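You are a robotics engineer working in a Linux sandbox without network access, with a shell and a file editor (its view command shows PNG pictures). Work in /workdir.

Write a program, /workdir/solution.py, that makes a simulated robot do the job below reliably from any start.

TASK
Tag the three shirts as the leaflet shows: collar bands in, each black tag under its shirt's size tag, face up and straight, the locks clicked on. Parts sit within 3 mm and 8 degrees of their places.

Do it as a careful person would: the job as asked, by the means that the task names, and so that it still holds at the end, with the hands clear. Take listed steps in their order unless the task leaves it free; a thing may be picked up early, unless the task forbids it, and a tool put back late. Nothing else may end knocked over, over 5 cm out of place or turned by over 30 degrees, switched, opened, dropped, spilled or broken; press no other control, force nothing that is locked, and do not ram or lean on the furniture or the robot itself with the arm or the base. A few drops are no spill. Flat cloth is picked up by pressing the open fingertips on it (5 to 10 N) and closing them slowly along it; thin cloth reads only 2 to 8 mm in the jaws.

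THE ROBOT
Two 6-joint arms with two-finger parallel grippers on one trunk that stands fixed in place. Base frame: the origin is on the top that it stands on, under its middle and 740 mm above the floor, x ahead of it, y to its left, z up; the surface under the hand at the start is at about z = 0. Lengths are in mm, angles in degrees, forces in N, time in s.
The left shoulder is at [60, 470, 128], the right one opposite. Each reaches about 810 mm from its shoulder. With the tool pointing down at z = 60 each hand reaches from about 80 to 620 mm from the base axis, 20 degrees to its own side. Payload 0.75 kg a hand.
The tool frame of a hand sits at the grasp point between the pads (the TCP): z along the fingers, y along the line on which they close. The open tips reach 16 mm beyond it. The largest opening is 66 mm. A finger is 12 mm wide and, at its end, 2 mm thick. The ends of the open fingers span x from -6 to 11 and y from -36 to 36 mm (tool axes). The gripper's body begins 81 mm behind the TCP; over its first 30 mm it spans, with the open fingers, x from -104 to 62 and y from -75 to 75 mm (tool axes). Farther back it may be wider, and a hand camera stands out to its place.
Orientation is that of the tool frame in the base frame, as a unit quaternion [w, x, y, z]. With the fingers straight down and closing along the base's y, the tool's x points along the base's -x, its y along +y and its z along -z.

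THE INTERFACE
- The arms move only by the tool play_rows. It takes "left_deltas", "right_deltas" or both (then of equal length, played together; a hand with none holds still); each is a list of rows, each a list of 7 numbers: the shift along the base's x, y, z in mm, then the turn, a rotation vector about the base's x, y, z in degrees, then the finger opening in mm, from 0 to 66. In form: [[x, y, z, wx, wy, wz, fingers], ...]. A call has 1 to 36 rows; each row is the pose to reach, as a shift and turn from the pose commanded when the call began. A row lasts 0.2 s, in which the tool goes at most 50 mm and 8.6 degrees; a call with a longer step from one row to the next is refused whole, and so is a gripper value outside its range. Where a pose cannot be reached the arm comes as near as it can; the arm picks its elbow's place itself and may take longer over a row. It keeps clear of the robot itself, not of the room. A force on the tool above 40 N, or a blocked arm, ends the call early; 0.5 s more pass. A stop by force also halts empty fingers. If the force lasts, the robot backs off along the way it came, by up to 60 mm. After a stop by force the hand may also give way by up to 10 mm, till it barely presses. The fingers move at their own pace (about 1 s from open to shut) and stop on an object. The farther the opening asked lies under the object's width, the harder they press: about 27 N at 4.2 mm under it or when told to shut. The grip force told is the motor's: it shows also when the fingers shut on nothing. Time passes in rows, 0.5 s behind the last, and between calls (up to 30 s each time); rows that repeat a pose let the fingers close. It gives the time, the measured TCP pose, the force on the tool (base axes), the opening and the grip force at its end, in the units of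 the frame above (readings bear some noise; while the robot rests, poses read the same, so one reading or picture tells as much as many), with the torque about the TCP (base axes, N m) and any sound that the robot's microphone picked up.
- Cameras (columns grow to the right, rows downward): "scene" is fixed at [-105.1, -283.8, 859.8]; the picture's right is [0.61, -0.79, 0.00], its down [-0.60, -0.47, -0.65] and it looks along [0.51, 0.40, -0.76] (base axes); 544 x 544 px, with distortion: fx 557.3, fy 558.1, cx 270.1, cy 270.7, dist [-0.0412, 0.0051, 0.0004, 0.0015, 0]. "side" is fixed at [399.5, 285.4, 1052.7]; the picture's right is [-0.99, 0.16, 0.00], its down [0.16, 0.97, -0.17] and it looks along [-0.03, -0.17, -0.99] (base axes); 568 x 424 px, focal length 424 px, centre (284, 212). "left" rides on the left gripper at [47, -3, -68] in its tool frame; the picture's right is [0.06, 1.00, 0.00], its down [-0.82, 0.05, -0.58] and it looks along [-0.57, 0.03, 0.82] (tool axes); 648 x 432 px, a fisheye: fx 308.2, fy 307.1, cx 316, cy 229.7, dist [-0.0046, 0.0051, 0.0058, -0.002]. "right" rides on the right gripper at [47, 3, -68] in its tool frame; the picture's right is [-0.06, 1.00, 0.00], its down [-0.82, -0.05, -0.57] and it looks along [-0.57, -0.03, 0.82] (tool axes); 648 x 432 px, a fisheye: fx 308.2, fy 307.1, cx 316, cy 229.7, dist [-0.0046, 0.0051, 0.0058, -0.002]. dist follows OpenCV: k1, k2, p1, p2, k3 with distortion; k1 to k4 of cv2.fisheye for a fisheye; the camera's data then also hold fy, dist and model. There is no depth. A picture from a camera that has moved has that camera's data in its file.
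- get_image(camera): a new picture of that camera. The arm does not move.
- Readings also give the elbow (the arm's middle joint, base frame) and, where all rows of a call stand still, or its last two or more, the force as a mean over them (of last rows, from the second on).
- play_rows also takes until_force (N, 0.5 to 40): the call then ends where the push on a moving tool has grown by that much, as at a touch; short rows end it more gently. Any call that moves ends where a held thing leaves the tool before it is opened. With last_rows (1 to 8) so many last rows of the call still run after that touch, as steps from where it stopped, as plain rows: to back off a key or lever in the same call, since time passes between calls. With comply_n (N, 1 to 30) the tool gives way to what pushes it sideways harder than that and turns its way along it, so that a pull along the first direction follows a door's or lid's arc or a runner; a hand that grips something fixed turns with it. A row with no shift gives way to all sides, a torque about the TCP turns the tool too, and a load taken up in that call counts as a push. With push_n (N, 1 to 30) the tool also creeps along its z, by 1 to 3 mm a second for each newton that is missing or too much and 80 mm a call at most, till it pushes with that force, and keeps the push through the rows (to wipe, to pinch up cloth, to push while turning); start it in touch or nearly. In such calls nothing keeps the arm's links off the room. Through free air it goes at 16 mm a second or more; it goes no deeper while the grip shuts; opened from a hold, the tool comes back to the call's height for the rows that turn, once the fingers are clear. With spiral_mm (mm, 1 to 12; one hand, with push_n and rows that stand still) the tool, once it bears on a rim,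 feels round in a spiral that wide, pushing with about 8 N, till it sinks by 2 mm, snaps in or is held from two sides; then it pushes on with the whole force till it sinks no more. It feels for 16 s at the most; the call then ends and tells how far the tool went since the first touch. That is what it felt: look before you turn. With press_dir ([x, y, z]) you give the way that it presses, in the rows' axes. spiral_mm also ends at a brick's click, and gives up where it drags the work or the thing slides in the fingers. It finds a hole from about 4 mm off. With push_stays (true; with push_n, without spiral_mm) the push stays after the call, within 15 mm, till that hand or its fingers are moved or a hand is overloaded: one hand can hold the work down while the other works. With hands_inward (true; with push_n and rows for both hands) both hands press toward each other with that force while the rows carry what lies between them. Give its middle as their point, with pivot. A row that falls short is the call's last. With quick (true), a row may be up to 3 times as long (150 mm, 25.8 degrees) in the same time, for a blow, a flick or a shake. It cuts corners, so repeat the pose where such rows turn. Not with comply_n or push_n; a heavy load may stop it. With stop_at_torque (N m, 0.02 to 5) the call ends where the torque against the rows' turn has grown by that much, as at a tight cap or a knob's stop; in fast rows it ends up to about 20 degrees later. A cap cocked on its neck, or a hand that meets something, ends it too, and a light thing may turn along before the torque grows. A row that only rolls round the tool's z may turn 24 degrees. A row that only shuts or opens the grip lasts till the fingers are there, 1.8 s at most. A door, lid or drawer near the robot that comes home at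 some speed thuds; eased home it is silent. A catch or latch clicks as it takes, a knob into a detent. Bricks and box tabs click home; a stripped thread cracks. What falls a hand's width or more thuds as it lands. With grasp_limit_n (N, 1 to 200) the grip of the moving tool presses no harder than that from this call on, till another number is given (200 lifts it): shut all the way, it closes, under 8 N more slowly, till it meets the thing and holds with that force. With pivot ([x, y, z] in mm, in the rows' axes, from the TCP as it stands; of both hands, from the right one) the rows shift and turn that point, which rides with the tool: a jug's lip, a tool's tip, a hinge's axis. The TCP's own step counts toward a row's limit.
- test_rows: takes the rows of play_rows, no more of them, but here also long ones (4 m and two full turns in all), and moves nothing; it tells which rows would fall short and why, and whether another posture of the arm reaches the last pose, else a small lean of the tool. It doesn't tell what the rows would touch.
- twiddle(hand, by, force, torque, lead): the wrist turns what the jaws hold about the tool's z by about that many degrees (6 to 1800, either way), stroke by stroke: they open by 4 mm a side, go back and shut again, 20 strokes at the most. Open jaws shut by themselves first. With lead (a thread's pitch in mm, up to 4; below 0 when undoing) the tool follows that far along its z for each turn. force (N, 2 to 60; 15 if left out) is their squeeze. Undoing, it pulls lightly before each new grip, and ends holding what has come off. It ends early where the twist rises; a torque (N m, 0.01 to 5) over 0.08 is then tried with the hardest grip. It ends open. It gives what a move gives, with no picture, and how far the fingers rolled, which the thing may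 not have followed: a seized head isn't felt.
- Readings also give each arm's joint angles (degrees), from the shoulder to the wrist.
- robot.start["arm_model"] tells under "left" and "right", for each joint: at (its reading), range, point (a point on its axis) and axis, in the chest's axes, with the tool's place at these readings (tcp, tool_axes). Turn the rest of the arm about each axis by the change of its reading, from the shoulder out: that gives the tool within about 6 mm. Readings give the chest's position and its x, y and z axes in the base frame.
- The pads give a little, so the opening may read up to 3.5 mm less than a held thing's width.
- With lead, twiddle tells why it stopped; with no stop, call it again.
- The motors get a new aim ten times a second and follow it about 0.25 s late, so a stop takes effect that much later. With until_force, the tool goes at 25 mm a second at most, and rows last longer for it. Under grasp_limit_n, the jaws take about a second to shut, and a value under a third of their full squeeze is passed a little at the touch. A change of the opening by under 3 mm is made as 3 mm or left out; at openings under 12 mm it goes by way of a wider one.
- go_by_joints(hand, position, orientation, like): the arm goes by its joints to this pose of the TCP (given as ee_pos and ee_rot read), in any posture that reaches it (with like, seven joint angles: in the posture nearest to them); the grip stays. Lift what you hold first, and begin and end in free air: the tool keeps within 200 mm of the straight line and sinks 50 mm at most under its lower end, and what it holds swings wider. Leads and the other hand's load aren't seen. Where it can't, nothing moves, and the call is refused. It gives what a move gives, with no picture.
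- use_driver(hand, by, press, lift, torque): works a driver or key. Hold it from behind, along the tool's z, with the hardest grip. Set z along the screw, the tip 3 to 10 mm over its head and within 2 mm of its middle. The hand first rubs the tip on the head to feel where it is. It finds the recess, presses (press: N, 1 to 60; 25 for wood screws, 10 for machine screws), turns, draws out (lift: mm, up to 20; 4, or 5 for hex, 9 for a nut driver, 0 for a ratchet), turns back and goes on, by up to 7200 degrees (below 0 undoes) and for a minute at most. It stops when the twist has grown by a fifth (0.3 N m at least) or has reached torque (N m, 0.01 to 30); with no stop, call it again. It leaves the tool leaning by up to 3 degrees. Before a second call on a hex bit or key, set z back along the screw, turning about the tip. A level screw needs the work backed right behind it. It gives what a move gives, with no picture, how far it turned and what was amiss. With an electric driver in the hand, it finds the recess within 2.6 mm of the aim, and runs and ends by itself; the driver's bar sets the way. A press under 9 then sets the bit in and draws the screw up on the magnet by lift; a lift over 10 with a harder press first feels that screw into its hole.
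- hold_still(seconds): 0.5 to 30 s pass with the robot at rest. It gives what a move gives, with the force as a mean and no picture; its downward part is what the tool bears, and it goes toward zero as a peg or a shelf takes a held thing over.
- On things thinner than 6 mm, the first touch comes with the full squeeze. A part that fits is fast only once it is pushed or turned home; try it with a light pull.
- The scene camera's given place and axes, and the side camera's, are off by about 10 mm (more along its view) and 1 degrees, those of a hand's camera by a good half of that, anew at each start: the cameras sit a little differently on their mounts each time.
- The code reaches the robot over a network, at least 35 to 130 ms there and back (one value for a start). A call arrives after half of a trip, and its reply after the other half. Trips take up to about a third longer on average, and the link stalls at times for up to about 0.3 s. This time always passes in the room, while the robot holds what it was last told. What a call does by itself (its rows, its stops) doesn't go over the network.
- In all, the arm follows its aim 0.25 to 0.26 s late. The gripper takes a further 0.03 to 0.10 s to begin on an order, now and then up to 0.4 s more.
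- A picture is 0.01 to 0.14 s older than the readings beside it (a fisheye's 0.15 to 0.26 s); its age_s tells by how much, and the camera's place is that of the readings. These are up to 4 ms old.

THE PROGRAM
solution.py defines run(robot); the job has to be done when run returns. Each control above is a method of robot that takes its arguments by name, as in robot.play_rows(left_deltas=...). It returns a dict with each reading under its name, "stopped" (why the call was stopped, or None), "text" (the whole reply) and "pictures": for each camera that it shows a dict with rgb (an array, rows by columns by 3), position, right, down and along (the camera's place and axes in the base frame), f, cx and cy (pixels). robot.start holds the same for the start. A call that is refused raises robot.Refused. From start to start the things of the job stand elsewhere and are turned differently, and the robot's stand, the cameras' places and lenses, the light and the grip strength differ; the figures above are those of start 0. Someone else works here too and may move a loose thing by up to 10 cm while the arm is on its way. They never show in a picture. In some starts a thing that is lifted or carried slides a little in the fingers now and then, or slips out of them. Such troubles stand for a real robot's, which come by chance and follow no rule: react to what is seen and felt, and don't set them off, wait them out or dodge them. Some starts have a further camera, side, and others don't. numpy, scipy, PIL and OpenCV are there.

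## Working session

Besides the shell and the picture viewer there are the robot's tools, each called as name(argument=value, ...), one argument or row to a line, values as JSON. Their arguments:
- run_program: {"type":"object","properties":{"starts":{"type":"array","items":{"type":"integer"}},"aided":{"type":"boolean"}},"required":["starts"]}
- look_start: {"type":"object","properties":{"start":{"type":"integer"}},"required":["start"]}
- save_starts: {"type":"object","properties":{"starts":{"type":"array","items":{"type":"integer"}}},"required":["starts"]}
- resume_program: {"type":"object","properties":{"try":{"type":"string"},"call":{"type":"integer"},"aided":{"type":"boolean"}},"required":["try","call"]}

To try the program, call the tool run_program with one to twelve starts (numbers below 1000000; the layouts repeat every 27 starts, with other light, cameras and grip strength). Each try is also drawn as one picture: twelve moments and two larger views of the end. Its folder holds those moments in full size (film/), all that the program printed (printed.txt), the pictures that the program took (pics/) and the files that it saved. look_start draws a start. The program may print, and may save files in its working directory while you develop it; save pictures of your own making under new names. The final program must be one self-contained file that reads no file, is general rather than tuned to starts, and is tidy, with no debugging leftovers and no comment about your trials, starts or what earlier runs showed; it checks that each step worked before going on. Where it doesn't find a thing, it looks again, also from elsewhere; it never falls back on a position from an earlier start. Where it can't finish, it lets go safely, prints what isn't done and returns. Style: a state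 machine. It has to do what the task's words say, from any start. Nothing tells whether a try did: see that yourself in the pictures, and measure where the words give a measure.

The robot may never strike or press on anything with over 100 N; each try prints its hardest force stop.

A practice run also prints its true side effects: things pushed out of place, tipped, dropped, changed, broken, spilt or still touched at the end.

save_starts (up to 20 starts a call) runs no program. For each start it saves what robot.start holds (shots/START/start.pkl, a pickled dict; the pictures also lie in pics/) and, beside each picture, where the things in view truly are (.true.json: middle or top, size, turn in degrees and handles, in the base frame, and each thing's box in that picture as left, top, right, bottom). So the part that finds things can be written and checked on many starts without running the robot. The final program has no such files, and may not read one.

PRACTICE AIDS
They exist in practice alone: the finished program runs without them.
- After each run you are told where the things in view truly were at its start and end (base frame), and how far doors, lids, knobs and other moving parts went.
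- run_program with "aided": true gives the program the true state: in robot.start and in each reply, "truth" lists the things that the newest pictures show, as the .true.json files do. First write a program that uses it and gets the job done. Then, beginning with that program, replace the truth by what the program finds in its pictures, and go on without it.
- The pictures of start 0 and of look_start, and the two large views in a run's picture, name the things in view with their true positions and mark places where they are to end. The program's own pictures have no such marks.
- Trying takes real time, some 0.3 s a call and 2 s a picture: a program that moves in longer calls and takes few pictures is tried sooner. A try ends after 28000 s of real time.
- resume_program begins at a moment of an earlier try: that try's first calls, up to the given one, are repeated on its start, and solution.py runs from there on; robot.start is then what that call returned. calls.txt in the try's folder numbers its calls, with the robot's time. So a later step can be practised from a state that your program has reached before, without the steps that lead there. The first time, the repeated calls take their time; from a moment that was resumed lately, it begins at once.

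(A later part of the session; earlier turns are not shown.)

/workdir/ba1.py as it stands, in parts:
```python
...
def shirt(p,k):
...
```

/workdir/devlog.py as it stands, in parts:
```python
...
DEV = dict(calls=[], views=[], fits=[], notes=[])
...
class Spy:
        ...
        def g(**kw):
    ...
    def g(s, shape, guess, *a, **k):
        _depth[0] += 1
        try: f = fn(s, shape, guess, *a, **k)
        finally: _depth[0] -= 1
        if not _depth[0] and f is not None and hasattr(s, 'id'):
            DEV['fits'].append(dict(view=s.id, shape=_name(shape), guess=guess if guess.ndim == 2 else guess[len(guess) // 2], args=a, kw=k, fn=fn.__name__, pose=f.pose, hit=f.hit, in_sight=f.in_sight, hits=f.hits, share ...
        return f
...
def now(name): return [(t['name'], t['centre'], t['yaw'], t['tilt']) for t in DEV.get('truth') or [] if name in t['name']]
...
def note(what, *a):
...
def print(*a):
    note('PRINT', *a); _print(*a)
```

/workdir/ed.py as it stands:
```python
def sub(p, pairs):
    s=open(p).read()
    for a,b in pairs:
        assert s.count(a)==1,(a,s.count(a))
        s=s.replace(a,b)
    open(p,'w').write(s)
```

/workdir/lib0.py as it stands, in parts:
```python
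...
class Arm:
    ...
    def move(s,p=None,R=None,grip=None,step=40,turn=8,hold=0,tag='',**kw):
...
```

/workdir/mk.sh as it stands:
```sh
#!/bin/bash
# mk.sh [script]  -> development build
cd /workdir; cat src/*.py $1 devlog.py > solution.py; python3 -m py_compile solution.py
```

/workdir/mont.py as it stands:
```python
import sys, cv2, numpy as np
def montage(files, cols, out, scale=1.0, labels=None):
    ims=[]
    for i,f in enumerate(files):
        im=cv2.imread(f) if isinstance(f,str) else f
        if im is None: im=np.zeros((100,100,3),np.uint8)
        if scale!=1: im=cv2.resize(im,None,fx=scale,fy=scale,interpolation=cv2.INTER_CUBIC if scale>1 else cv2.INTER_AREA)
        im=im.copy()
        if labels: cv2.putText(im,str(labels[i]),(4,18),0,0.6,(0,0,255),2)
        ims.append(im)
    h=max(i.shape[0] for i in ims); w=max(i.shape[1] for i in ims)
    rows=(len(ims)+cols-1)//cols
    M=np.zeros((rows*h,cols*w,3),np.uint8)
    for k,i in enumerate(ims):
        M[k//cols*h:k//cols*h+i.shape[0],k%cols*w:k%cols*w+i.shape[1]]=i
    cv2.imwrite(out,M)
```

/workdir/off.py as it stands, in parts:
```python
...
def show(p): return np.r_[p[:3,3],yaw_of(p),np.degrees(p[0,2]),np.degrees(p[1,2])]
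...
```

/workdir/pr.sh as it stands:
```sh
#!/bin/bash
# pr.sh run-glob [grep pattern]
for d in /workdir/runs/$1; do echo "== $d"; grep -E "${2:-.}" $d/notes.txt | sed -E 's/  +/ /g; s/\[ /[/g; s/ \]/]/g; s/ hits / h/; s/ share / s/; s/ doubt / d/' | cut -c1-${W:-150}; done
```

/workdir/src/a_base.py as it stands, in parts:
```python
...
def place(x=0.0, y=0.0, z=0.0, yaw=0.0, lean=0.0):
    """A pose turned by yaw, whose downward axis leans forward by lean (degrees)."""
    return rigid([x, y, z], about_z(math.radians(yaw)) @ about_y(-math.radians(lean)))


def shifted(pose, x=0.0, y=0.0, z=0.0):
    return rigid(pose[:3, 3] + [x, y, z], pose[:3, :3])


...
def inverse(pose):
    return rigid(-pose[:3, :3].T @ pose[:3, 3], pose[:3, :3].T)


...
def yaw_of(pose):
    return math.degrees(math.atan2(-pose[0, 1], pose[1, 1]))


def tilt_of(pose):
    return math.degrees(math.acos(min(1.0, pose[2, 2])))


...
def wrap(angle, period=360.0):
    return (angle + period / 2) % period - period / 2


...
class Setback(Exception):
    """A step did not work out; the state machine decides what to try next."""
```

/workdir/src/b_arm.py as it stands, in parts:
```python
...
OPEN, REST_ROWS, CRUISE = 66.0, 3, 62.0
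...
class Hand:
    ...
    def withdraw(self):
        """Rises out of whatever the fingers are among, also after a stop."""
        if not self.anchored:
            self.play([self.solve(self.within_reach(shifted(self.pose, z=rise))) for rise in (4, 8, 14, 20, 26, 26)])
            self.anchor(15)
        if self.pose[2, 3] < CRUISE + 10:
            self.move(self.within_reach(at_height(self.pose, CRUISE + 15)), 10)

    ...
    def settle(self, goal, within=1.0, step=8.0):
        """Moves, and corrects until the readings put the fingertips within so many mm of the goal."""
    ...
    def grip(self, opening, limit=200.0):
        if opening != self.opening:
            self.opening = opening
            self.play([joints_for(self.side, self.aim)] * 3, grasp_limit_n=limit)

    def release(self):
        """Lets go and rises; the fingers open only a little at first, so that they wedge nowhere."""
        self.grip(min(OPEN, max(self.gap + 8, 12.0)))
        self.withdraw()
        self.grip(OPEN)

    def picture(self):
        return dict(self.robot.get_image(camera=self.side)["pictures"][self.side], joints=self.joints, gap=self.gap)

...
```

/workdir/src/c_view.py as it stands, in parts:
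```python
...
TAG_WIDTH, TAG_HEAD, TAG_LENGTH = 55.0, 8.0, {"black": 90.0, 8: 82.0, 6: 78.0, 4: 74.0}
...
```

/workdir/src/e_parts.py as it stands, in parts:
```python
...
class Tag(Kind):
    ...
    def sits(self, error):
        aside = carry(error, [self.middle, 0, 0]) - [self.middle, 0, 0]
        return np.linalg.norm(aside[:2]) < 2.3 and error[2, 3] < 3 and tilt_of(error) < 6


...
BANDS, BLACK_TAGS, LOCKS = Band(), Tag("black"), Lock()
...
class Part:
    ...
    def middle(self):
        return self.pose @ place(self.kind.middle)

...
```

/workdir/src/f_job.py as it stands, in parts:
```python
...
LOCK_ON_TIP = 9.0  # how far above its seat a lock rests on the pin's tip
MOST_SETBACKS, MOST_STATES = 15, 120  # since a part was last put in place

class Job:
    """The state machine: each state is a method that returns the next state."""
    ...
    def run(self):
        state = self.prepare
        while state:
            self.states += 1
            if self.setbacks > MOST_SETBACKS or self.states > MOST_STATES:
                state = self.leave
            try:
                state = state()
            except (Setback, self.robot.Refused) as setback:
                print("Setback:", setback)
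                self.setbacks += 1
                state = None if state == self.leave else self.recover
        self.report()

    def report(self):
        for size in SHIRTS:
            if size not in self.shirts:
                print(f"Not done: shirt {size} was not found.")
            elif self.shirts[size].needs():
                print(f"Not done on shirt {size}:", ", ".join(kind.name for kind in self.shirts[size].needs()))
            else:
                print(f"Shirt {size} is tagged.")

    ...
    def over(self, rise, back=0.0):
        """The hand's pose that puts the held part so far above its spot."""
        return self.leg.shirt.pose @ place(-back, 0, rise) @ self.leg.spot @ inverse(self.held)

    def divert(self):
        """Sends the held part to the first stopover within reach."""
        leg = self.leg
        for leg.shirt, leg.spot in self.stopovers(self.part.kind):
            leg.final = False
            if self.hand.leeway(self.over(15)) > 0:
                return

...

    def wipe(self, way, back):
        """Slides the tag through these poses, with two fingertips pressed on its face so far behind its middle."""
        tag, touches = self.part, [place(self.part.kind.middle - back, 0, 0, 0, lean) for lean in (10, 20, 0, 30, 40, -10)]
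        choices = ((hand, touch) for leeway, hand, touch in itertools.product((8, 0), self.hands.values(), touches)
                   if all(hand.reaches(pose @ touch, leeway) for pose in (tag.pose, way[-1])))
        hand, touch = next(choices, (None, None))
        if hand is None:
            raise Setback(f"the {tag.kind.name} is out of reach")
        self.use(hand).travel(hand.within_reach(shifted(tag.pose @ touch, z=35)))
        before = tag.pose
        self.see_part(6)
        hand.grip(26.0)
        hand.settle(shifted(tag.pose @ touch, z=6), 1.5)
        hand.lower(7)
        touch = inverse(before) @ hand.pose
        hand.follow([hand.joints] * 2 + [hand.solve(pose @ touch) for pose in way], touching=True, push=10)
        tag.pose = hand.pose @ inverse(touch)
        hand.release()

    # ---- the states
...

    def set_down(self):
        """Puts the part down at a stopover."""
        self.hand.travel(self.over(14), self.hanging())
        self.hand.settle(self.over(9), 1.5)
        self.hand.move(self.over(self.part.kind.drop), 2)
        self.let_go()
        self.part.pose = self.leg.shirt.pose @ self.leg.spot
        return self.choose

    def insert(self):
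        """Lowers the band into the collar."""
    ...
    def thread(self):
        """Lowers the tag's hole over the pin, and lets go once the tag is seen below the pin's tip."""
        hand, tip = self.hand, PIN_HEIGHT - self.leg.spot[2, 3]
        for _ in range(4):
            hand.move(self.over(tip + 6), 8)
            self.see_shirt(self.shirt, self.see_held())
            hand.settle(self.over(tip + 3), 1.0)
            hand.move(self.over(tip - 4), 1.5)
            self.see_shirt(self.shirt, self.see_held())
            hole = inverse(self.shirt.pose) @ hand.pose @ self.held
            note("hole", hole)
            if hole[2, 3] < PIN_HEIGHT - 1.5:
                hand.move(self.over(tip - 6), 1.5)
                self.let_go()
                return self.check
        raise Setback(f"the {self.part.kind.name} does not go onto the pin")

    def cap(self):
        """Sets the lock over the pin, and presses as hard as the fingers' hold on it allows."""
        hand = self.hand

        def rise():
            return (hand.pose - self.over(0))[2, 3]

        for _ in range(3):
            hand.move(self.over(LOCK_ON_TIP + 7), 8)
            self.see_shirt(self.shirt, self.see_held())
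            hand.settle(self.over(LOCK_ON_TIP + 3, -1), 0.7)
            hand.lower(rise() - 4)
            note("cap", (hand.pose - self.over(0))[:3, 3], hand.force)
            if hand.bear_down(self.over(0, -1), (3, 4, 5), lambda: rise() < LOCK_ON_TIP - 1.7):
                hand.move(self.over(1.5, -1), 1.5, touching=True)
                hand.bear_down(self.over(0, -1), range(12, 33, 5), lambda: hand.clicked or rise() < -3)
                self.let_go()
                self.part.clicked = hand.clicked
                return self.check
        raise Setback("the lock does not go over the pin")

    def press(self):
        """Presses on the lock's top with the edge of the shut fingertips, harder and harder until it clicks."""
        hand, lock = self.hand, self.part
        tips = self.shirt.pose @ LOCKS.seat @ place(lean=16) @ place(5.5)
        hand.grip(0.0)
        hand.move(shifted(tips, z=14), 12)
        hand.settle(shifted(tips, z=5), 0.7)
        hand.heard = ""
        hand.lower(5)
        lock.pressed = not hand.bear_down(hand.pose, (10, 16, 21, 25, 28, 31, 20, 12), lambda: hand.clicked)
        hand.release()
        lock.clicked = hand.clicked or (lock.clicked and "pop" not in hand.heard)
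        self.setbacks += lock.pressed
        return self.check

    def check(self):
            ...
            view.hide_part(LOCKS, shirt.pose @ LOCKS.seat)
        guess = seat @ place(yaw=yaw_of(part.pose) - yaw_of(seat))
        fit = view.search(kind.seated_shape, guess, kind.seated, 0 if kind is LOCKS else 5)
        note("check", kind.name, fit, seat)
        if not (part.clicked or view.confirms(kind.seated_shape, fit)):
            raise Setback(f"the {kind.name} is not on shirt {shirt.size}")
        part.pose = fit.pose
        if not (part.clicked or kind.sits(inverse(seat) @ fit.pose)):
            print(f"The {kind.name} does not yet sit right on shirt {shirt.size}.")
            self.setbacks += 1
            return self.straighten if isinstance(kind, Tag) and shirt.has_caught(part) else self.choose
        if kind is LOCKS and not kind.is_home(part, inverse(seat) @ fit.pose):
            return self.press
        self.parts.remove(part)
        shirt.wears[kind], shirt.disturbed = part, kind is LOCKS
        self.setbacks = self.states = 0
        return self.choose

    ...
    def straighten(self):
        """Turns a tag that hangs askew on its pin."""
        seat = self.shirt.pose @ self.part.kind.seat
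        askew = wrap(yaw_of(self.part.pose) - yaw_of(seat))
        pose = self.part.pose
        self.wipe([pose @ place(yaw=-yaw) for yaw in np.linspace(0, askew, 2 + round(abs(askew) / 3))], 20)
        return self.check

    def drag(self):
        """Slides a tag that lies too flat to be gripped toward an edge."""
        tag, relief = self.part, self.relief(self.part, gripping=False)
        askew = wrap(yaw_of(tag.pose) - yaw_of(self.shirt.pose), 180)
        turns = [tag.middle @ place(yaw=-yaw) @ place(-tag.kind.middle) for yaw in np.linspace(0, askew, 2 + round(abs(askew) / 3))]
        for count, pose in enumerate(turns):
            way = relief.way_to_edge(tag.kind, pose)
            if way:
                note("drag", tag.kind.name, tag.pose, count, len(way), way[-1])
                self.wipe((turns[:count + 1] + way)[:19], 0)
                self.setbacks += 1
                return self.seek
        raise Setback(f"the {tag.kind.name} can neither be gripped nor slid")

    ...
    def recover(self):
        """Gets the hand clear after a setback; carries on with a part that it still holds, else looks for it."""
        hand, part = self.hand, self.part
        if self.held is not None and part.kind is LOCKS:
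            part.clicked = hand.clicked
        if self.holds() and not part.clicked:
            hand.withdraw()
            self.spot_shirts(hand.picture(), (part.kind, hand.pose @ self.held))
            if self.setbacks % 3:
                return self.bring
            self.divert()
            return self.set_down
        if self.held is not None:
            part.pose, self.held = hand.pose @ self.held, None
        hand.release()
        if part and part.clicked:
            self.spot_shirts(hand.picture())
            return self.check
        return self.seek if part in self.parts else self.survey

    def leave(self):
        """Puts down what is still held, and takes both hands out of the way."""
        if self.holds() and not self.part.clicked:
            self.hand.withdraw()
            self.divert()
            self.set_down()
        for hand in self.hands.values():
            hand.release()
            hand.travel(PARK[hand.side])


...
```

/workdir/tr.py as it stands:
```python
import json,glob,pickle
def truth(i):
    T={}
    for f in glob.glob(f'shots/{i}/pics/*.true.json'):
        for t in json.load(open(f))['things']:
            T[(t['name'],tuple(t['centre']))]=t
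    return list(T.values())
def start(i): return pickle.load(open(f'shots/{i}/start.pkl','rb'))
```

```bash
cd /workdir && W=150 ./pr.sh 044_start23 'size 4|hole|PRINT|unsettled|shirt 4' | awk '{c=substr($1,2)+0; if (c>=312 && c<=356) print}'; python3 - <<'E'
import sys; sys.path.insert(0,'/workdir')
from off import *
D=pickle.load(open('runs/044_start23/log.pkl','rb'))
for f in D['fits']:
    if f['shape']=='TAGS[4]' and f['view'] in (131,133,160) and f['fn']=='fit':
        v=D['views'][f['view']]; sh=[g for g in D['fits'] if g['view']==f['view'] and g['shape']=='SHIRTS[4]'][0]['pose']
        print(f['view'],'hand in tag',show(inverse(f['pose'])@v['hand']),'hand in shirt',show(inverse(sh)@v['hand']))
for i in range(343,356):
    n,kw,r=D['calls'][i]
    if n=='play_rows': print(i+1,r['right_ee_pos'],r['right_contact_force'],r['left_ee_pos'][1], 'short' in r['text'], [round(x,1) for x in r['right_joint angles']])
E
```

```text
c312 v120 choose size 4 tag left grip [-29. 0. -6. -0. -21. 0.] turn -0 -> 4 [0. 0. 4. -0.] final True
c314 v121 part size 4 tag h105 s0.99 d0.22/0.61 [2.5 -1.1 1.6 -0.4 0. 0.4]
c316 v122 part size 4 tag h99 s0.93 d0.14/0.34 [-0.3 0. -0.2 0. 0.2 -0.]
c321 v122 gap 54.6 size 4 tag 0.0
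c323 v123 held size 4 tag h74 s0.85 d0.18/0.29 [0.2 -0.1 0. 0.1 -0.1 -0.]
c324 v123 PRINT Setback: the left arm was stopped: HARNESS: the held thing left the tool
c330 v125 spot shirt 4 h132 s1.00 d0.26/0.20 [305.6 57.8 23.3 -2.8 -0.2 -0.4]
c330 v125 found size 4 tag h106 s1.00 d0.36/1.61 [305.8 52. 41.2 -3. -11.9 1.3]
c330 v125 choose size 4 tag right grip [-17. 0. -6. -0. -10. 0.] turn -0 -> 4 [0. 0. 4. -0.] final True
c333 v126 part size 4 tag h83 s0.99 d0.26/0.99 [1. 1.5 -1. -0.3 -0.2 -0.3]
c335 v127 part size 4 tag h105 s0.99 d0.13/0.58 [-0. -0. -0.2 0. -0. 0.]
c339 v127 gap 52.9 size 4 tag 1.7
c341 v128 held size 4 tag h71 s0.84 d0.19/0.77 [0.5 -1.2 2.2 0.1 2.1 7.3]
c343 v129 held size 4 tag h81 s0.95 d0.11/0.41 [-0. 0.1 0.5 -0.4 -0.4 1.8]
c343 v129 shirt 4 h64 s0.98 d0.21/0.21 [1.1 2. -0.8 -0.2 0.2 0.3]
c345 v130 held size 4 tag h85 s1.00 d0.10/0.43 [-0. -0.1 0. 0. 0.1 -0.2]
c345 v130 shirt 4 h61 s0.98 d0.21/0.22 [0.1 -0.3 0.3 -0.2 0. 0.2]
c349 v131 held size 4 tag h84 s0.99 d0.10/0.42 [0. 0. 0. -0. -0. 0.1]
c349 v131 shirt 4 h57 s0.98 d0.51/0.57 [0.3 -0. 0.1 -0. 0.1 0.1]
c349 v131 hole [0.6 0.7 17.7 0.1 -0.4 0.1]
c351 v132 held size 4 tag h85 s1.00 d0.10/0.42 [0. -0. -0. 0. 0. -0.1]
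c351 v132 shirt 4 h61 s0.98 d0.21/0.22 [-0. -0. -0. 0.1 -0. -0.1]
c354 v133 held size 4 tag h85 s1.00 d0.10/0.42 [0. 0.1 0. -0. -0.1 0.2]
c354 v133 shirt 4 h58 s0.98 d0.50/0.57 [-0. -0.1 0. -0.1 0. 0.1]
c354 v133 hole [0. 0.3 18.1 -0.1 -0.4 -0.2]
c356 v134 held size 4 tag h84 s0.99 d0.10/0.42 [-0. -0. -0. 0.1 0.1 -0.2]
c356 v134 shirt 4 h61 s0.98 d0.22/0.24 [-0.1 0.3 0. 0.1 -0.1 -0.2]
131 hand in tag [-18.05   2.26 -11.73   0.28 -11.72  -8.35] hand in shirt [-17.38   2.94   5.81   0.42 -12.11  -8.31]
133 hand in tag [-18.1    2.23 -11.68   0.27 -11.63  -8.43] hand in shirt [-18.     2.59   6.33   0.2  -12.    -8.55]
160 hand in tag [-57.5   -0.06  -5.33   0.34  -6.61  -0.14] hand in shirt [-56.82   0.26   7.66   0.41  -6.65  -0.3 ]
344 [284.4, 74.8, 50.1] [3.8, 13.0, 0.4] 405.2 False [71.4, 42.4, 0.0, 61.1, -12.7, 62.4, 80.4]
346 [284.8, 75.3, 51.8] [-5.7, -12.3, -3.9] 405.2 False [71.4, 42.5, 0.0, 60.5, -12.7, 63.0, 80.2]
347 [284.9, 74.9, 47.9] [-2.0, -6.2, -2.4] 405.2 False [71.4, 42.9, 0.0, 60.5, -12.8, 62.9, 80.3]
348 [285.3, 75.8, 45.6] [-0.9, -1.6, 5.0] 405.2 False [71.5, 43.1, 0.0, 60.7, -13.1, 62.3, 80.6]
350 [286.0, 75.2, 50.1] [-1.5, -5.7, -2.4] 405.2 False [71.3, 42.9, 0.0, 60.2, -12.8, 63.1, 80.5]
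352 [285.3, 75.5, 48.6] [1.3, 3.0, -0.3] 405.2 False [71.4, 42.9, 0.0, 60.5, -12.8, 62.7, 80.4]
353 [284.6, 75.3, 46.1] [-6.0, -15.7, -1.9] 405.2 False [71.4, 42.8, 0.0, 61.2, -12.9, 61.9, 80.8]
355 [284.9, 74.1, 48.9] [-2.8, -9.0, -3.0] 405.2 False [71.2, 42.6, 0.0, 60.8, -12.4, 62.8, 80.2]
```

```bash
cd /workdir && python3 - <<'E'
from ed import sub
sub('src/e_parts.py', [
('''np.linalg.norm(aside[:2]) < 2.3 and error[2, 3] < 3 and tilt_of(error) < 6''',
 '''np.linalg.norm(aside[:2]) < 2.3 and abs(yaw_of(error)) < 3 and error[2, 3] < 3 and tilt_of(error) < 6'''),
])
sub('src/f_job.py', [
('''        for _ in range(4):
            hand.move(self.over(tip + 6), 8)''','''        for _ in range(3):
            hand.move(self.over(tip + 6), 8)'''),
('''        raise Setback(f"the {self.part.kind.name} does not go onto the pin")
''','''        self.count(f"the {self.part.kind.name} does not go onto the pin")
        return self.regrip
'''),
('''                print("Setback:", setback)
                self.setbacks += 1
''','''                self.count(setback)
'''),
('''    def report(self):
''','''    def count(self, setback):
        print("Setback:", setback)
        self.setbacks += 1

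    def report(self):
'''),
('''            print(f"The {kind.name} does not yet sit right on shirt {shirt.size}.")
            self.setbacks += 1
''','''            self.count(f"the {kind.name} does not yet sit right on shirt {shirt.size}")
'''),
('''        self.setbacks += lock.pressed
''','''        if lock.pressed:
            self.count("no click came from the lock")
'''),
('''                self.wipe((turns[:count + 1] + way)[:19], 0)
                self.setbacks += 1
''','''                self.count(f"the {tag.kind.name} lies too flat to be gripped")
                self.wipe((turns[:last + 1] + way)[:19], 0)
'''),
('for count, pose in enumerate(turns):','for last, pose in enumerate(turns):'),
('tag.pose, count, len(way)','tag.pose, last, len(way)'),
('''            if self.setbacks % 3:
                return self.bring
            self.divert()
            return self.set_down
''','''            return self.bring if self.setbacks % 3 else self.regrip
'''),
('''    def set_down(self):
''','''    def regrip(self):
        """Has the held part put down, to be taken anew."""
        self.hand.withdraw()
        self.divert()
        return self.set_down

    def set_down(self):
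'''),
('''            self.hand.withdraw()
            self.divert()
            self.set_down()
''','''            self.regrip()
            self.set_down()
'''),
('''        seat = self.shirt.pose @ self.part.kind.seat
        askew = wrap(yaw_of(self.part.pose) - yaw_of(seat))
        pose = self.part.pose
''','''        pose = self.part.pose
        askew = wrap(yaw_of(pose) - yaw_of(self.shirt.pose))
        askew += math.copysign(WIPE_LAG, askew)
'''),
('''MOST_SETBACKS, MOST_STATES''' + ''' = 15''','''WIPE_LAG = 2.0  # by how many degrees a tag trails the fingertips that turn it
MOST_SETBACKS, MOST_STATES = 15'''),
])
E
cat > e16.py <<'E'
_thread = Job.thread
def thread(self):
    k = self.part.kind
    if k is not BLACK_TAGS and not DEV.setdefault('askew', {}).get(k.name):
        DEV['askew'][k.name] = 1
        self.leg.spot = self.leg.spot @ place(yaw=(14, -9, 5)[len(DEV['askew']) - 1])
    return _thread(self)
Job.thread = thread
_straighten = Job.straighten
def straighten(self):
    note('before', now('black')); r = _straighten(self); self.hand.picture(); note('after', now('black')); return r
Job.straighten = straighten
E
./mk.sh e16.py
```

```text
(no output)
```

run_program(
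  starts=[15,19],
  aided=true,
)

```text
start 15: the program ran to its end; ended at 876 s after 424 calls; force stops 0; side effects: none; picture: runs/045_start15/film.png
truly, at the start (base frame, mm): shirt board middle [272.0, 72.0, 20.0], turned -87.0 degrees; collar band middle [218.0, 500.0, 10.0], turned -73.0 degrees; black hang tag middle [491.0, 319.0, 14.0], turned -89.0 degrees; size six tag middle [498.0, 73.0, 14.0], turned -89.0 degrees; collar band middle [317.0, 497.0, 10.0], turned -100.0 degrees; black hang tag middle [495.0, 155.0, 14.0], turned -89.0 degrees; size four tag middle [504.0, -91.0, 14.0], turned -89.0 degrees; collar band middle [446.0, 481.0, 10.0], turned -70.0 degrees; black hang tag middle [498.0, -9.0, 14.0], turned -89.0 degrees; size eight tag middle [493.0, 237.0, 14.0], turned -89.0 degrees; tag lock middle [523.0, -171.0, 12.0], turned 91.0 degrees; tag lock middle [487.0, -213.0, 12.0], turned 91.0 degrees; tag lock middle [524.0, -255.0, 12.0], turned 91.0 degrees; thumb nut middle [310.0, -425.0, 7.0], turned 90.0 degrees; tag rack middle [500.0, 39.0, 7.0], turned -89.0 degrees; eyelet middle [370.0, -425.0, 8.0], turned 90.0 degrees
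truly, at the end (base frame, mm): shirt board middle [272.0, 72.0, 20.0], turned -87.0 degrees; collar band middle [346.0, 288.0, 32.0], turned -88.0 degrees; black hang tag middle [261.0, 284.0, 25.0], turned -87.0 degrees; size six tag middle [268.0, 284.0, 25.0], turned -89.0 degrees; collar band middle [355.0, 74.0, 32.0], turned -88.0 degrees; black hang tag middle [271.0, 71.0, 25.0], turned -88.0 degrees; size four tag middle [281.0, 73.0, 25.0], turned -87.0 degrees; collar band middle [364.0, -138.0, 32.0], turned -88.0 degrees; black hang tag middle [282.0, -132.0, 25.0], turned -100.0 degrees; size eight tag middle [286.0, -140.0, 25.0], turned -87.0 degrees; tag lock middle [299.0, 286.0, 35.0], turned 94.0 degrees; tag lock middle [309.0, 73.0, 35.0], turned 116.0 degrees; tag lock middle [319.0, -139.0, 35.0], turned 98.0 degrees; thumb nut middle [310.0, -425.0, 7.0], turned 90.0 degrees; thumb nut middle [250.0, -425.0, 7.0], turned 90.0 degrees; eyelet middle [370.0, -425.0, 8.0], turned 90.0 degrees
Setback: the size 8 tag does not yet sit right on shirt 8
Setback: the size 6 tag does not yet sit right on shirt 6
Setback: the size 4 tag does not yet sit right on shirt 4
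Shirt 6 is tagged.
Shirt 4 is tagged.
Shirt 8 is tagged.

start 19: the program ran to its end; ended at 941 s after 472 calls; force stops 0; side effects: none; picture: runs/045_start19/film.png
truly, at the start (base frame, mm): shirt board middle [276.0, 39.0, 20.0], turned -85.0 degrees; collar band middle [234.0, 459.0, 10.0], turned -102.0 degrees; black hang tag middle [499.0, 385.0, 14.0], turned -91.0 degrees; size six tag middle [497.0, 139.0, 14.0], turned -91.0 degrees; collar band middle [329.0, 471.0, 10.0], turned -90.0 degrees; black hang tag middle [497.0, 221.0, 14.0], turned -91.0 degrees; size four tag middle [497.0, -25.0, 14.0], turned -91.0 degrees; collar band middle [447.0, 497.0, 10.0], turned -111.0 degrees; black hang tag middle [494.0, 57.0, 14.0], turned -91.0 degrees; size eight tag middle [498.0, 303.0, 14.0], turned -91.0 degrees; tag lock middle [513.0, -105.0, 12.0], turned 89.0 degrees; tag lock middle [476.0, -146.0, 12.0], turned 89.0 degrees; tag lock middle [511.0, -189.0, 12.0], turned 89.0 degrees; tag rack middle [498.0, 105.0, 7.0], turned -91.0 degrees; tagging leaflet middle [677.0, 115.0, 133.0], turned -95.0 degrees; eyelet middle [370.0, -425.0, 8.0], turned 90.0 degrees
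truly, at the end (base frame, mm): shirt board middle [276.0, 39.0, 20.0], turned -85.0 degrees; collar band middle [378.0, -165.0, 32.0], turned -85.0 degrees; black hang tag middle [256.0, 249.0, 25.0], turned -83.0 degrees; size six tag middle [263.0, 250.0, 25.0], turned -84.0 degrees; collar band middle [358.0, 46.0, 32.0], turned -85.0 degrees; black hang tag middle [275.0, 42.0, 25.0], turned -89.0 degrees; size four tag middle [284.0, 41.0, 25.0], turned -85.0 degrees; collar band middle [340.0, 258.0, 32.0], turned -85.0 degrees; black hang tag middle [294.0, -171.0, 25.0], turned -89.0 degrees; size eight tag middle [299.0, -171.0, 25.0], turned -86.0 degrees; tag lock middle [294.0, 255.0, 35.0], turned 93.0 degrees; tag lock middle [313.0, 43.0, 35.0], turned 94.0 degrees; tag lock middle [332.0, -170.0, 35.0], turned 94.0 degrees; thumb nut middle [310.0, -425.0, 7.0], turned 90.0 degrees; thumb nut middle [250.0, -425.0, 7.0], turned 90.0 degrees; eyelet middle [370.0, -425.0, 8.0], turned 90.0 degrees
Setback: the size 8 tag does not yet sit right on shirt 8
Setback: the size 8 tag does not yet sit right on shirt 8
Setback: the size 6 tag does not yet sit right on shirt 6
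Setback: the size 6 tag does not yet sit right on shirt 6
Setback: the size 4 tag does not yet sit right on shirt 4
Shirt 6 is tagged.
Shirt 4 is tagged.
Shirt 8 is tagged.
```

```bash
cd /workdir && python3 - <<'E'
from ed import sub
sub('src/f_job.py', [
('''WIPE_LAG = 2.0  # by how many degrees a tag trails the fingertips that turn it
''',''),
('''    def wipe(self, way, back):
        """Slides the tag through these poses, with two fingertips pressed on its face so far behind its middle."""
        tag, touches = self.part, [place(self.part.kind.middle - back, 0, 0, 0, lean) for lean in (10, 20, 0, 30, 40, -10)]
''','''    def wipe(self, way, point, opening=26.0, push=10.0):
        """Slides the tag through these poses, with the fingertips pressed down at this point on it or beside it."""
        tag, touches = self.part, [place(*point, 0, lean) for lean in (10, 20, 0, 30, 40, -10)]
'''),
('''        hand.grip(26.0)
        hand.settle(shifted(tag.pose @ touch, z=6), 1.5)
''','''        hand.grip(opening)
        hand.settle(shifted(tag.pose @ touch, z=6), 1.0)
'''),
('''touching=True, push=10)
        tag.pose = hand.pose @ inverse(touch)
        hand.release()
''','''touching=True, push=push)
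        tag.pose = hand.pose @ inverse(touch)
        hand.withdraw()
        hand.grip(OPEN)
'''),
('''        """Turns a tag that hangs askew on its pin."""
        pose = self.part.pose
        askew = wrap(yaw_of(pose) - yaw_of(self.shirt.pose))
        askew += math.copysign(WIPE_LAG, askew)
        self.wipe([pose @ place(yaw=-yaw) for yaw in np.linspace(0, askew, 2 + round(abs(askew) / 3))], 20)
        return self.check
''','''        """Turns a tag that hangs askew on its pin: a black tag by its face, a size tag by its edge, so that the black one stays."""
        kind, pose = self.part.kind, self.part.pose
        askew = wrap(yaw_of(pose) - yaw_of(self.shirt.pose))
        side = math.copysign(1, askew)

        def way(lead):
            return [pose @ place(yaw=-yaw) for yaw in np.linspace(0, askew + side * lead, 4 + round(abs(askew) / 3))]

        if kind is BLACK_TAGS:
            self.wipe(way(2), (kind.middle - 20, 0, 0))
        else:
            self.wipe(way(5), (kind.middle - 20, -side * (TAG_WIDTH / 2 + 7), -kind.seat[2, 3]), opening=0.0, push=2.0)
        self.part.pose = pose @ place(yaw=-askew)
        return self.check
'''),
('self.wipe((turns[:last + 1] + way)[:19], 0)','self.wipe((turns[:last + 1] + way)[:19], (tag.kind.middle, 0, 0))'),
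])
E
./mk.sh e16.py
```

```text
(no output)
```

run_program(
  starts=[15,19,20],
  aided=true,
)

```text
start 15: the program ran to its end; ended at 879 s after 420 calls; force stops 0; side effects: none; picture: runs/046_start15/film.png
truly, at the start (base frame, mm): shirt board middle [272.0, 72.0, 20.0], turned -87.0 degrees; collar band middle [218.0, 500.0, 10.0], turned -73.0 degrees; black hang tag middle [491.0, 319.0, 14.0], turned -89.0 degrees; size six tag middle [498.0, 73.0, 14.0], turned -89.0 degrees; collar band middle [317.0, 497.0, 10.0], turned -100.0 degrees; black hang tag middle [495.0, 155.0, 14.0], turned -89.0 degrees; size four tag middle [504.0, -91.0, 14.0], turned -89.0 degrees; collar band middle [446.0, 481.0, 10.0], turned -70.0 degrees; black hang tag middle [498.0, -9.0, 14.0], turned -89.0 degrees; size eight tag middle [493.0, 237.0, 14.0], turned -89.0 degrees; tag lock middle [523.0, -171.0, 12.0], turned 91.0 degrees; tag lock middle [487.0, -213.0, 12.0], turned 91.0 degrees; tag lock middle [524.0, -255.0, 12.0], turned 91.0 degrees; thumb nut middle [310.0, -425.0, 7.0], turned 90.0 degrees; tag rack middle [500.0, 39.0, 7.0], turned -89.0 degrees; eyelet middle [370.0, -425.0, 8.0], turned 90.0 degrees
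truly, at the end (base frame, mm): shirt board middle [272.0, 72.0, 20.0], turned -87.0 degrees; collar band middle [345.0, 288.0, 32.0], turned -88.0 degrees; black hang tag middle [262.0, 284.0, 25.0], turned -86.0 degrees; size six tag middle [269.0, 284.0, 25.0], turned -86.0 degrees; collar band middle [355.0, 75.0, 32.0], turned -87.0 degrees; black hang tag middle [271.0, 72.0, 25.0], turned -87.0 degrees; size four tag middle [280.0, 73.0, 25.0], turned -86.0 degrees; collar band middle [365.0, -137.0, 32.0], turned -88.0 degrees; black hang tag middle [282.0, -140.0, 25.0], turned -87.0 degrees; size eight tag middle [286.0, -141.0, 25.0], turned -85.0 degrees; tag lock middle [299.0, 287.0, 35.0], turned 95.0 degrees; tag lock middle [309.0, 74.0, 35.0], turned 114.0 degrees; tag lock middle [319.0, -139.0, 35.0], turned 95.0 degrees; thumb nut middle [310.0, -425.0, 7.0], turned 90.0 degrees; thumb nut middle [250.0, -425.0, 7.0], turned 90.0 degrees; eyelet middle [370.0, -425.0, 8.0], turned 90.0 degrees
Setback: the size 8 tag does not yet sit right on shirt 8
Setback: the size 6 tag does not yet sit right on shirt 6
Setback: the size 4 tag does not yet sit right on shirt 4
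Shirt 6 is tagged.
Shirt 4 is tagged.
Shirt 8 is tagged.

start 19: the program ran to its end; ended at 905 s after 445 calls; force stops 0; side effects: none; picture: runs/046_start19/film.png
truly, at the start (base frame, mm): shirt board middle [276.0, 39.0, 20.0], turned -85.0 degrees; collar band middle [234.0, 459.0, 10.0], turned -102.0 degrees; black hang tag middle [499.0, 385.0, 14.0], turned -91.0 degrees; size six tag middle [497.0, 139.0, 14.0], turned -91.0 degrees; collar band middle [329.0, 471.0, 10.0], turned -90.0 degrees; black hang tag middle [497.0, 221.0, 14.0], turned -91.0 degrees; size four tag middle [497.0, -25.0, 14.0], turned -91.0 degrees; collar band middle [447.0, 497.0, 10.0], turned -111.0 degrees; black hang tag middle [494.0, 57.0, 14.0], turned -91.0 degrees; size eight tag middle [498.0, 303.0, 14.0], turned -91.0 degrees; tag lock middle [513.0, -105.0, 12.0], turned 89.0 degrees; tag lock middle [476.0, -146.0, 12.0], turned 89.0 degrees; tag lock middle [511.0, -189.0, 12.0], turned 89.0 degrees; tag rack middle [498.0, 105.0, 7.0], turned -91.0 degrees; tagging leaflet middle [677.0, 115.0, 133.0], turned -95.0 degrees; eyelet middle [370.0, -425.0, 8.0], turned 90.0 degrees
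truly, at the end (base frame, mm): shirt board middle [276.0, 39.0, 20.0], turned -85.0 degrees; collar band middle [378.0, -165.0, 32.0], turned -86.0 degrees; black hang tag middle [256.0, 251.0, 25.0], turned -85.0 degrees; size six tag middle [262.0, 252.0, 25.0], turned -86.0 degrees; collar band middle [358.0, 46.0, 32.0], turned -85.0 degrees; black hang tag middle [277.0, 41.0, 25.0], turned -86.0 degrees; size four tag middle [283.0, 41.0, 25.0], turned -84.0 degrees; collar band middle [340.0, 259.0, 32.0], turned -85.0 degrees; black hang tag middle [294.0, -171.0, 25.0], turned -87.0 degrees; size eight tag middle [300.0, -172.0, 25.0], turned -84.0 degrees; tag lock middle [294.0, 255.0, 35.0], turned 93.0 degrees; tag lock middle [313.0, 43.0, 35.0], turned 94.0 degrees; tag lock middle [332.0, -169.0, 35.0], turned 93.0 degrees; thumb nut middle [310.0, -425.0, 7.0], turned 90.0 degrees; thumb nut middle [250.0, -425.0, 7.0], turned 90.0 degrees; eyelet middle [370.0, -425.0, 8.0], turned 90.0 degrees
Setback: the size 8 tag does not yet sit right on shirt 8
Setback: the size 6 tag does not yet sit right on shirt 6
Setback: the size 4 tag does not yet sit right on shirt 4
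Shirt 6 is tagged.
Shirt 4 is tagged.
Shirt 8 is tagged.

start 20: the program ran to its end; ended at 867 s after 425 calls; force stops 0; side effects: none; picture: runs/046_start20/film.png
truly, at the start (base frame, mm): shirt board middle [258.0, 50.0, 20.0], turned -89.0 degrees; collar band middle [217.0, 488.0, 10.0], turned -59.0 degrees; black hang tag middle [494.0, 472.0, 14.0], turned -89.0 degrees; size six tag middle [502.0, 226.0, 14.0], turned -89.0 degrees; collar band middle [326.0, 486.0, 10.0], turned -104.0 degrees; black hang tag middle [498.0, 308.0, 14.0], turned -89.0 degrees; size four tag middle [508.0, 62.0, 14.0], turned -89.0 degrees; collar band middle [404.0, 476.0, 10.0], turned -90.0 degrees; black hang tag middle [502.0, 144.0, 14.0], turned -89.0 degrees; size eight tag middle [496.0, 390.0, 14.0], turned -89.0 degrees; tag lock middle [527.0, -18.0, 12.0], turned 91.0 degrees; tag lock middle [492.0, -61.0, 12.0], turned 91.0 degrees; tag lock middle [529.0, -102.0, 12.0], turned 91.0 degrees; tag rack middle [504.0, 192.0, 7.0], turned -89.0 degrees; tagging leaflet middle [678.0, 89.0, 133.0], turned -90.0 degrees; thumb nut middle [310.0, -425.0, 7.0], turned 90.0 degrees
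truly, at the end (base frame, mm): shirt board middle [258.0, 50.0, 20.0], turned -89.0 degrees; collar band middle [336.0, 264.0, 32.0], turned -89.0 degrees; black hang tag middle [252.0, 262.0, 25.0], turned -88.0 degrees; size six tag middle [258.0, 262.0, 25.0], turned -89.0 degrees; collar band middle [341.0, 51.0, 32.0], turned -89.0 degrees; black hang tag middle [257.0, 50.0, 25.0], turned -89.0 degrees; size four tag middle [265.0, 50.0, 25.0], turned -87.0 degrees; collar band middle [346.0, -161.0, 32.0], turned -89.0 degrees; black hang tag middle [262.0, -163.0, 25.0], turned -89.0 degrees; size eight tag middle [266.0, -163.0, 25.0], turned -87.0 degrees; tag lock middle [290.0, 263.0, 35.0], turned 130.0 degrees; tag lock middle [295.0, 51.0, 35.0], turned 92.0 degrees; tag lock middle [299.0, -162.0, 35.0], turned 94.0 degrees; thumb nut middle [310.0, -425.0, 7.0], turned 90.0 degrees; thumb nut middle [250.0, -425.0, 7.0], turned 90.0 degrees; eyelet middle [370.0, -425.0, 8.0], turned 90.0 degrees
Setback: the size 8 tag does not yet sit right on shirt 8
Setback: the size 6 tag does not yet sit right on shirt 6
Setback: the size 4 tag does not yet sit right on shirt 4
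Setback: the size 4 tag does not yet sit right on shirt 4
Shirt 6 is tagged.
Shirt 4 is tagged.
Shirt 8 is tagged.
```

```bash
cd /workdir && W=125 ./pr.sh '046*' 'check size' | cut -d' ' -f1,4,5,10-13,16-
```

```text
==
c229 size 8 [0.4 -0.9 -0.4 13.9 [([288.0, -149.0, 25.0], -73.0, 0)]
c240 size 8 [0.2 0.9 -0.4 2.4 [([286.0, -140.0, 25.0], -85.0, 0)]
c263 size 6 [-0.2 -0.6 -0.1 -9. [([268.0, 290.0, 25.0], -96.0, 0)]
c274 size 6 [1. -1.3 -0.2 0.9 [([269.0, 284.0, 25.0], -86.0, 0)]
c297 size 4 [1. 1. -0.4 5. [([281.0, 71.0, 25.0], -82.0, 0)]
c309 size 4 [0.6 1.1 -0.1 1.5 [([281.0, 73.0, 25.0], -86.0, 0)]
c360 size 6 [1. -1.2 -0.1 1. [([269.0, 284.0, 25.0], -86.0, 0)]
c388 size 4 [0.3 0.9 0.6 1.6 [([281.0, 73.0, 25.0], -86.0, 0)]
c418 size 8 [0.1 1.1 -0.4 2.5 [([286.0, -141.0, 25.0], -85.0, 0)]
==
c252 size 8 [0.6 0.1 -0. 12.2 [([300.0, -179.0, 25.0], -73.0, 0)]
c263 size 8 [1.2 1.1 -0.2 1.3 [([300.0, -172.0, 25.0], -84.0, 0)]
c284 size 6 [-0.6 0.1 0.2 -9. [([262.0, 257.0, 25.0], -94.0, 0)]
c295 size 6 [-0.6 -1.3 -0. -1.5 [([262.0, 252.0, 25.0], -86.0, 0)]
c320 size 4 [0.5 -0.1 -0.2 4.8 [([284.0, 38.0, 25.0], -80.0, 0)]
c331 size 4 [-0.4 0.9 -0.5 1.2 [([283.0, 40.0, 25.0], -84.0, 0)]
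c385 size 6 [-0.6 -1.2 0. -1.4 [([262.0, 252.0, 25.0], -86.0, 0)]
c413 size 4 [-0.5 1.1 -0.3 1.3 [([283.0, 41.0, 25.0], -84.0, 0)]
c443 size 8 [1.2 1.1 -0.1 1.4 [([300.0, -172.0, 25.0], -84.0, 0)]
==
c243 size 8 [0.2 -0.1 -0.3 14.1 [([268.0, -171.0, 25.0], -75.0, 0)]
c254 size 8 [-0.1 0.9 -0.4 2. [([266.0, -163.0, 25.0], -87.0, 0)]
c275 size 6 [-0.5 -1. -0. -8.8 [([258.0, 267.0, 25.0], -98.0, 0)]
c287 size 6 [-0.4 -1.3 -0.2 -0.1 [([258.0, 262.0, 25.0], -89.0, 0)]
c308 size 4 [-0.7 -0.3 -0.3 4.9 [([265.0, 47.0, 25.0], -84.0, 0)]
c321 size 4 [-0.6 0.6 -0.7 3.1 [([265.0, 49.0, 25.0], -86.0, 0)]
c333 size 4 [-1. 0.9 0.3 1.8 [([265.0, 50.0, 25.0], -87.0, 0)]
c361 size 4 [-0.9 1. 0. 1.7 [([265.0, 50.0, 25.0], -87.0, 0)]
c392 size 6 [-0.3 -1.3 -0.2 0. [([258.0, 262.0, 25.0], -89.0, 0)]
c423 size 8 [-0.1 1. -0.3 2. [([266.0, -163.0, 25.0], -87.0, 0)]
```

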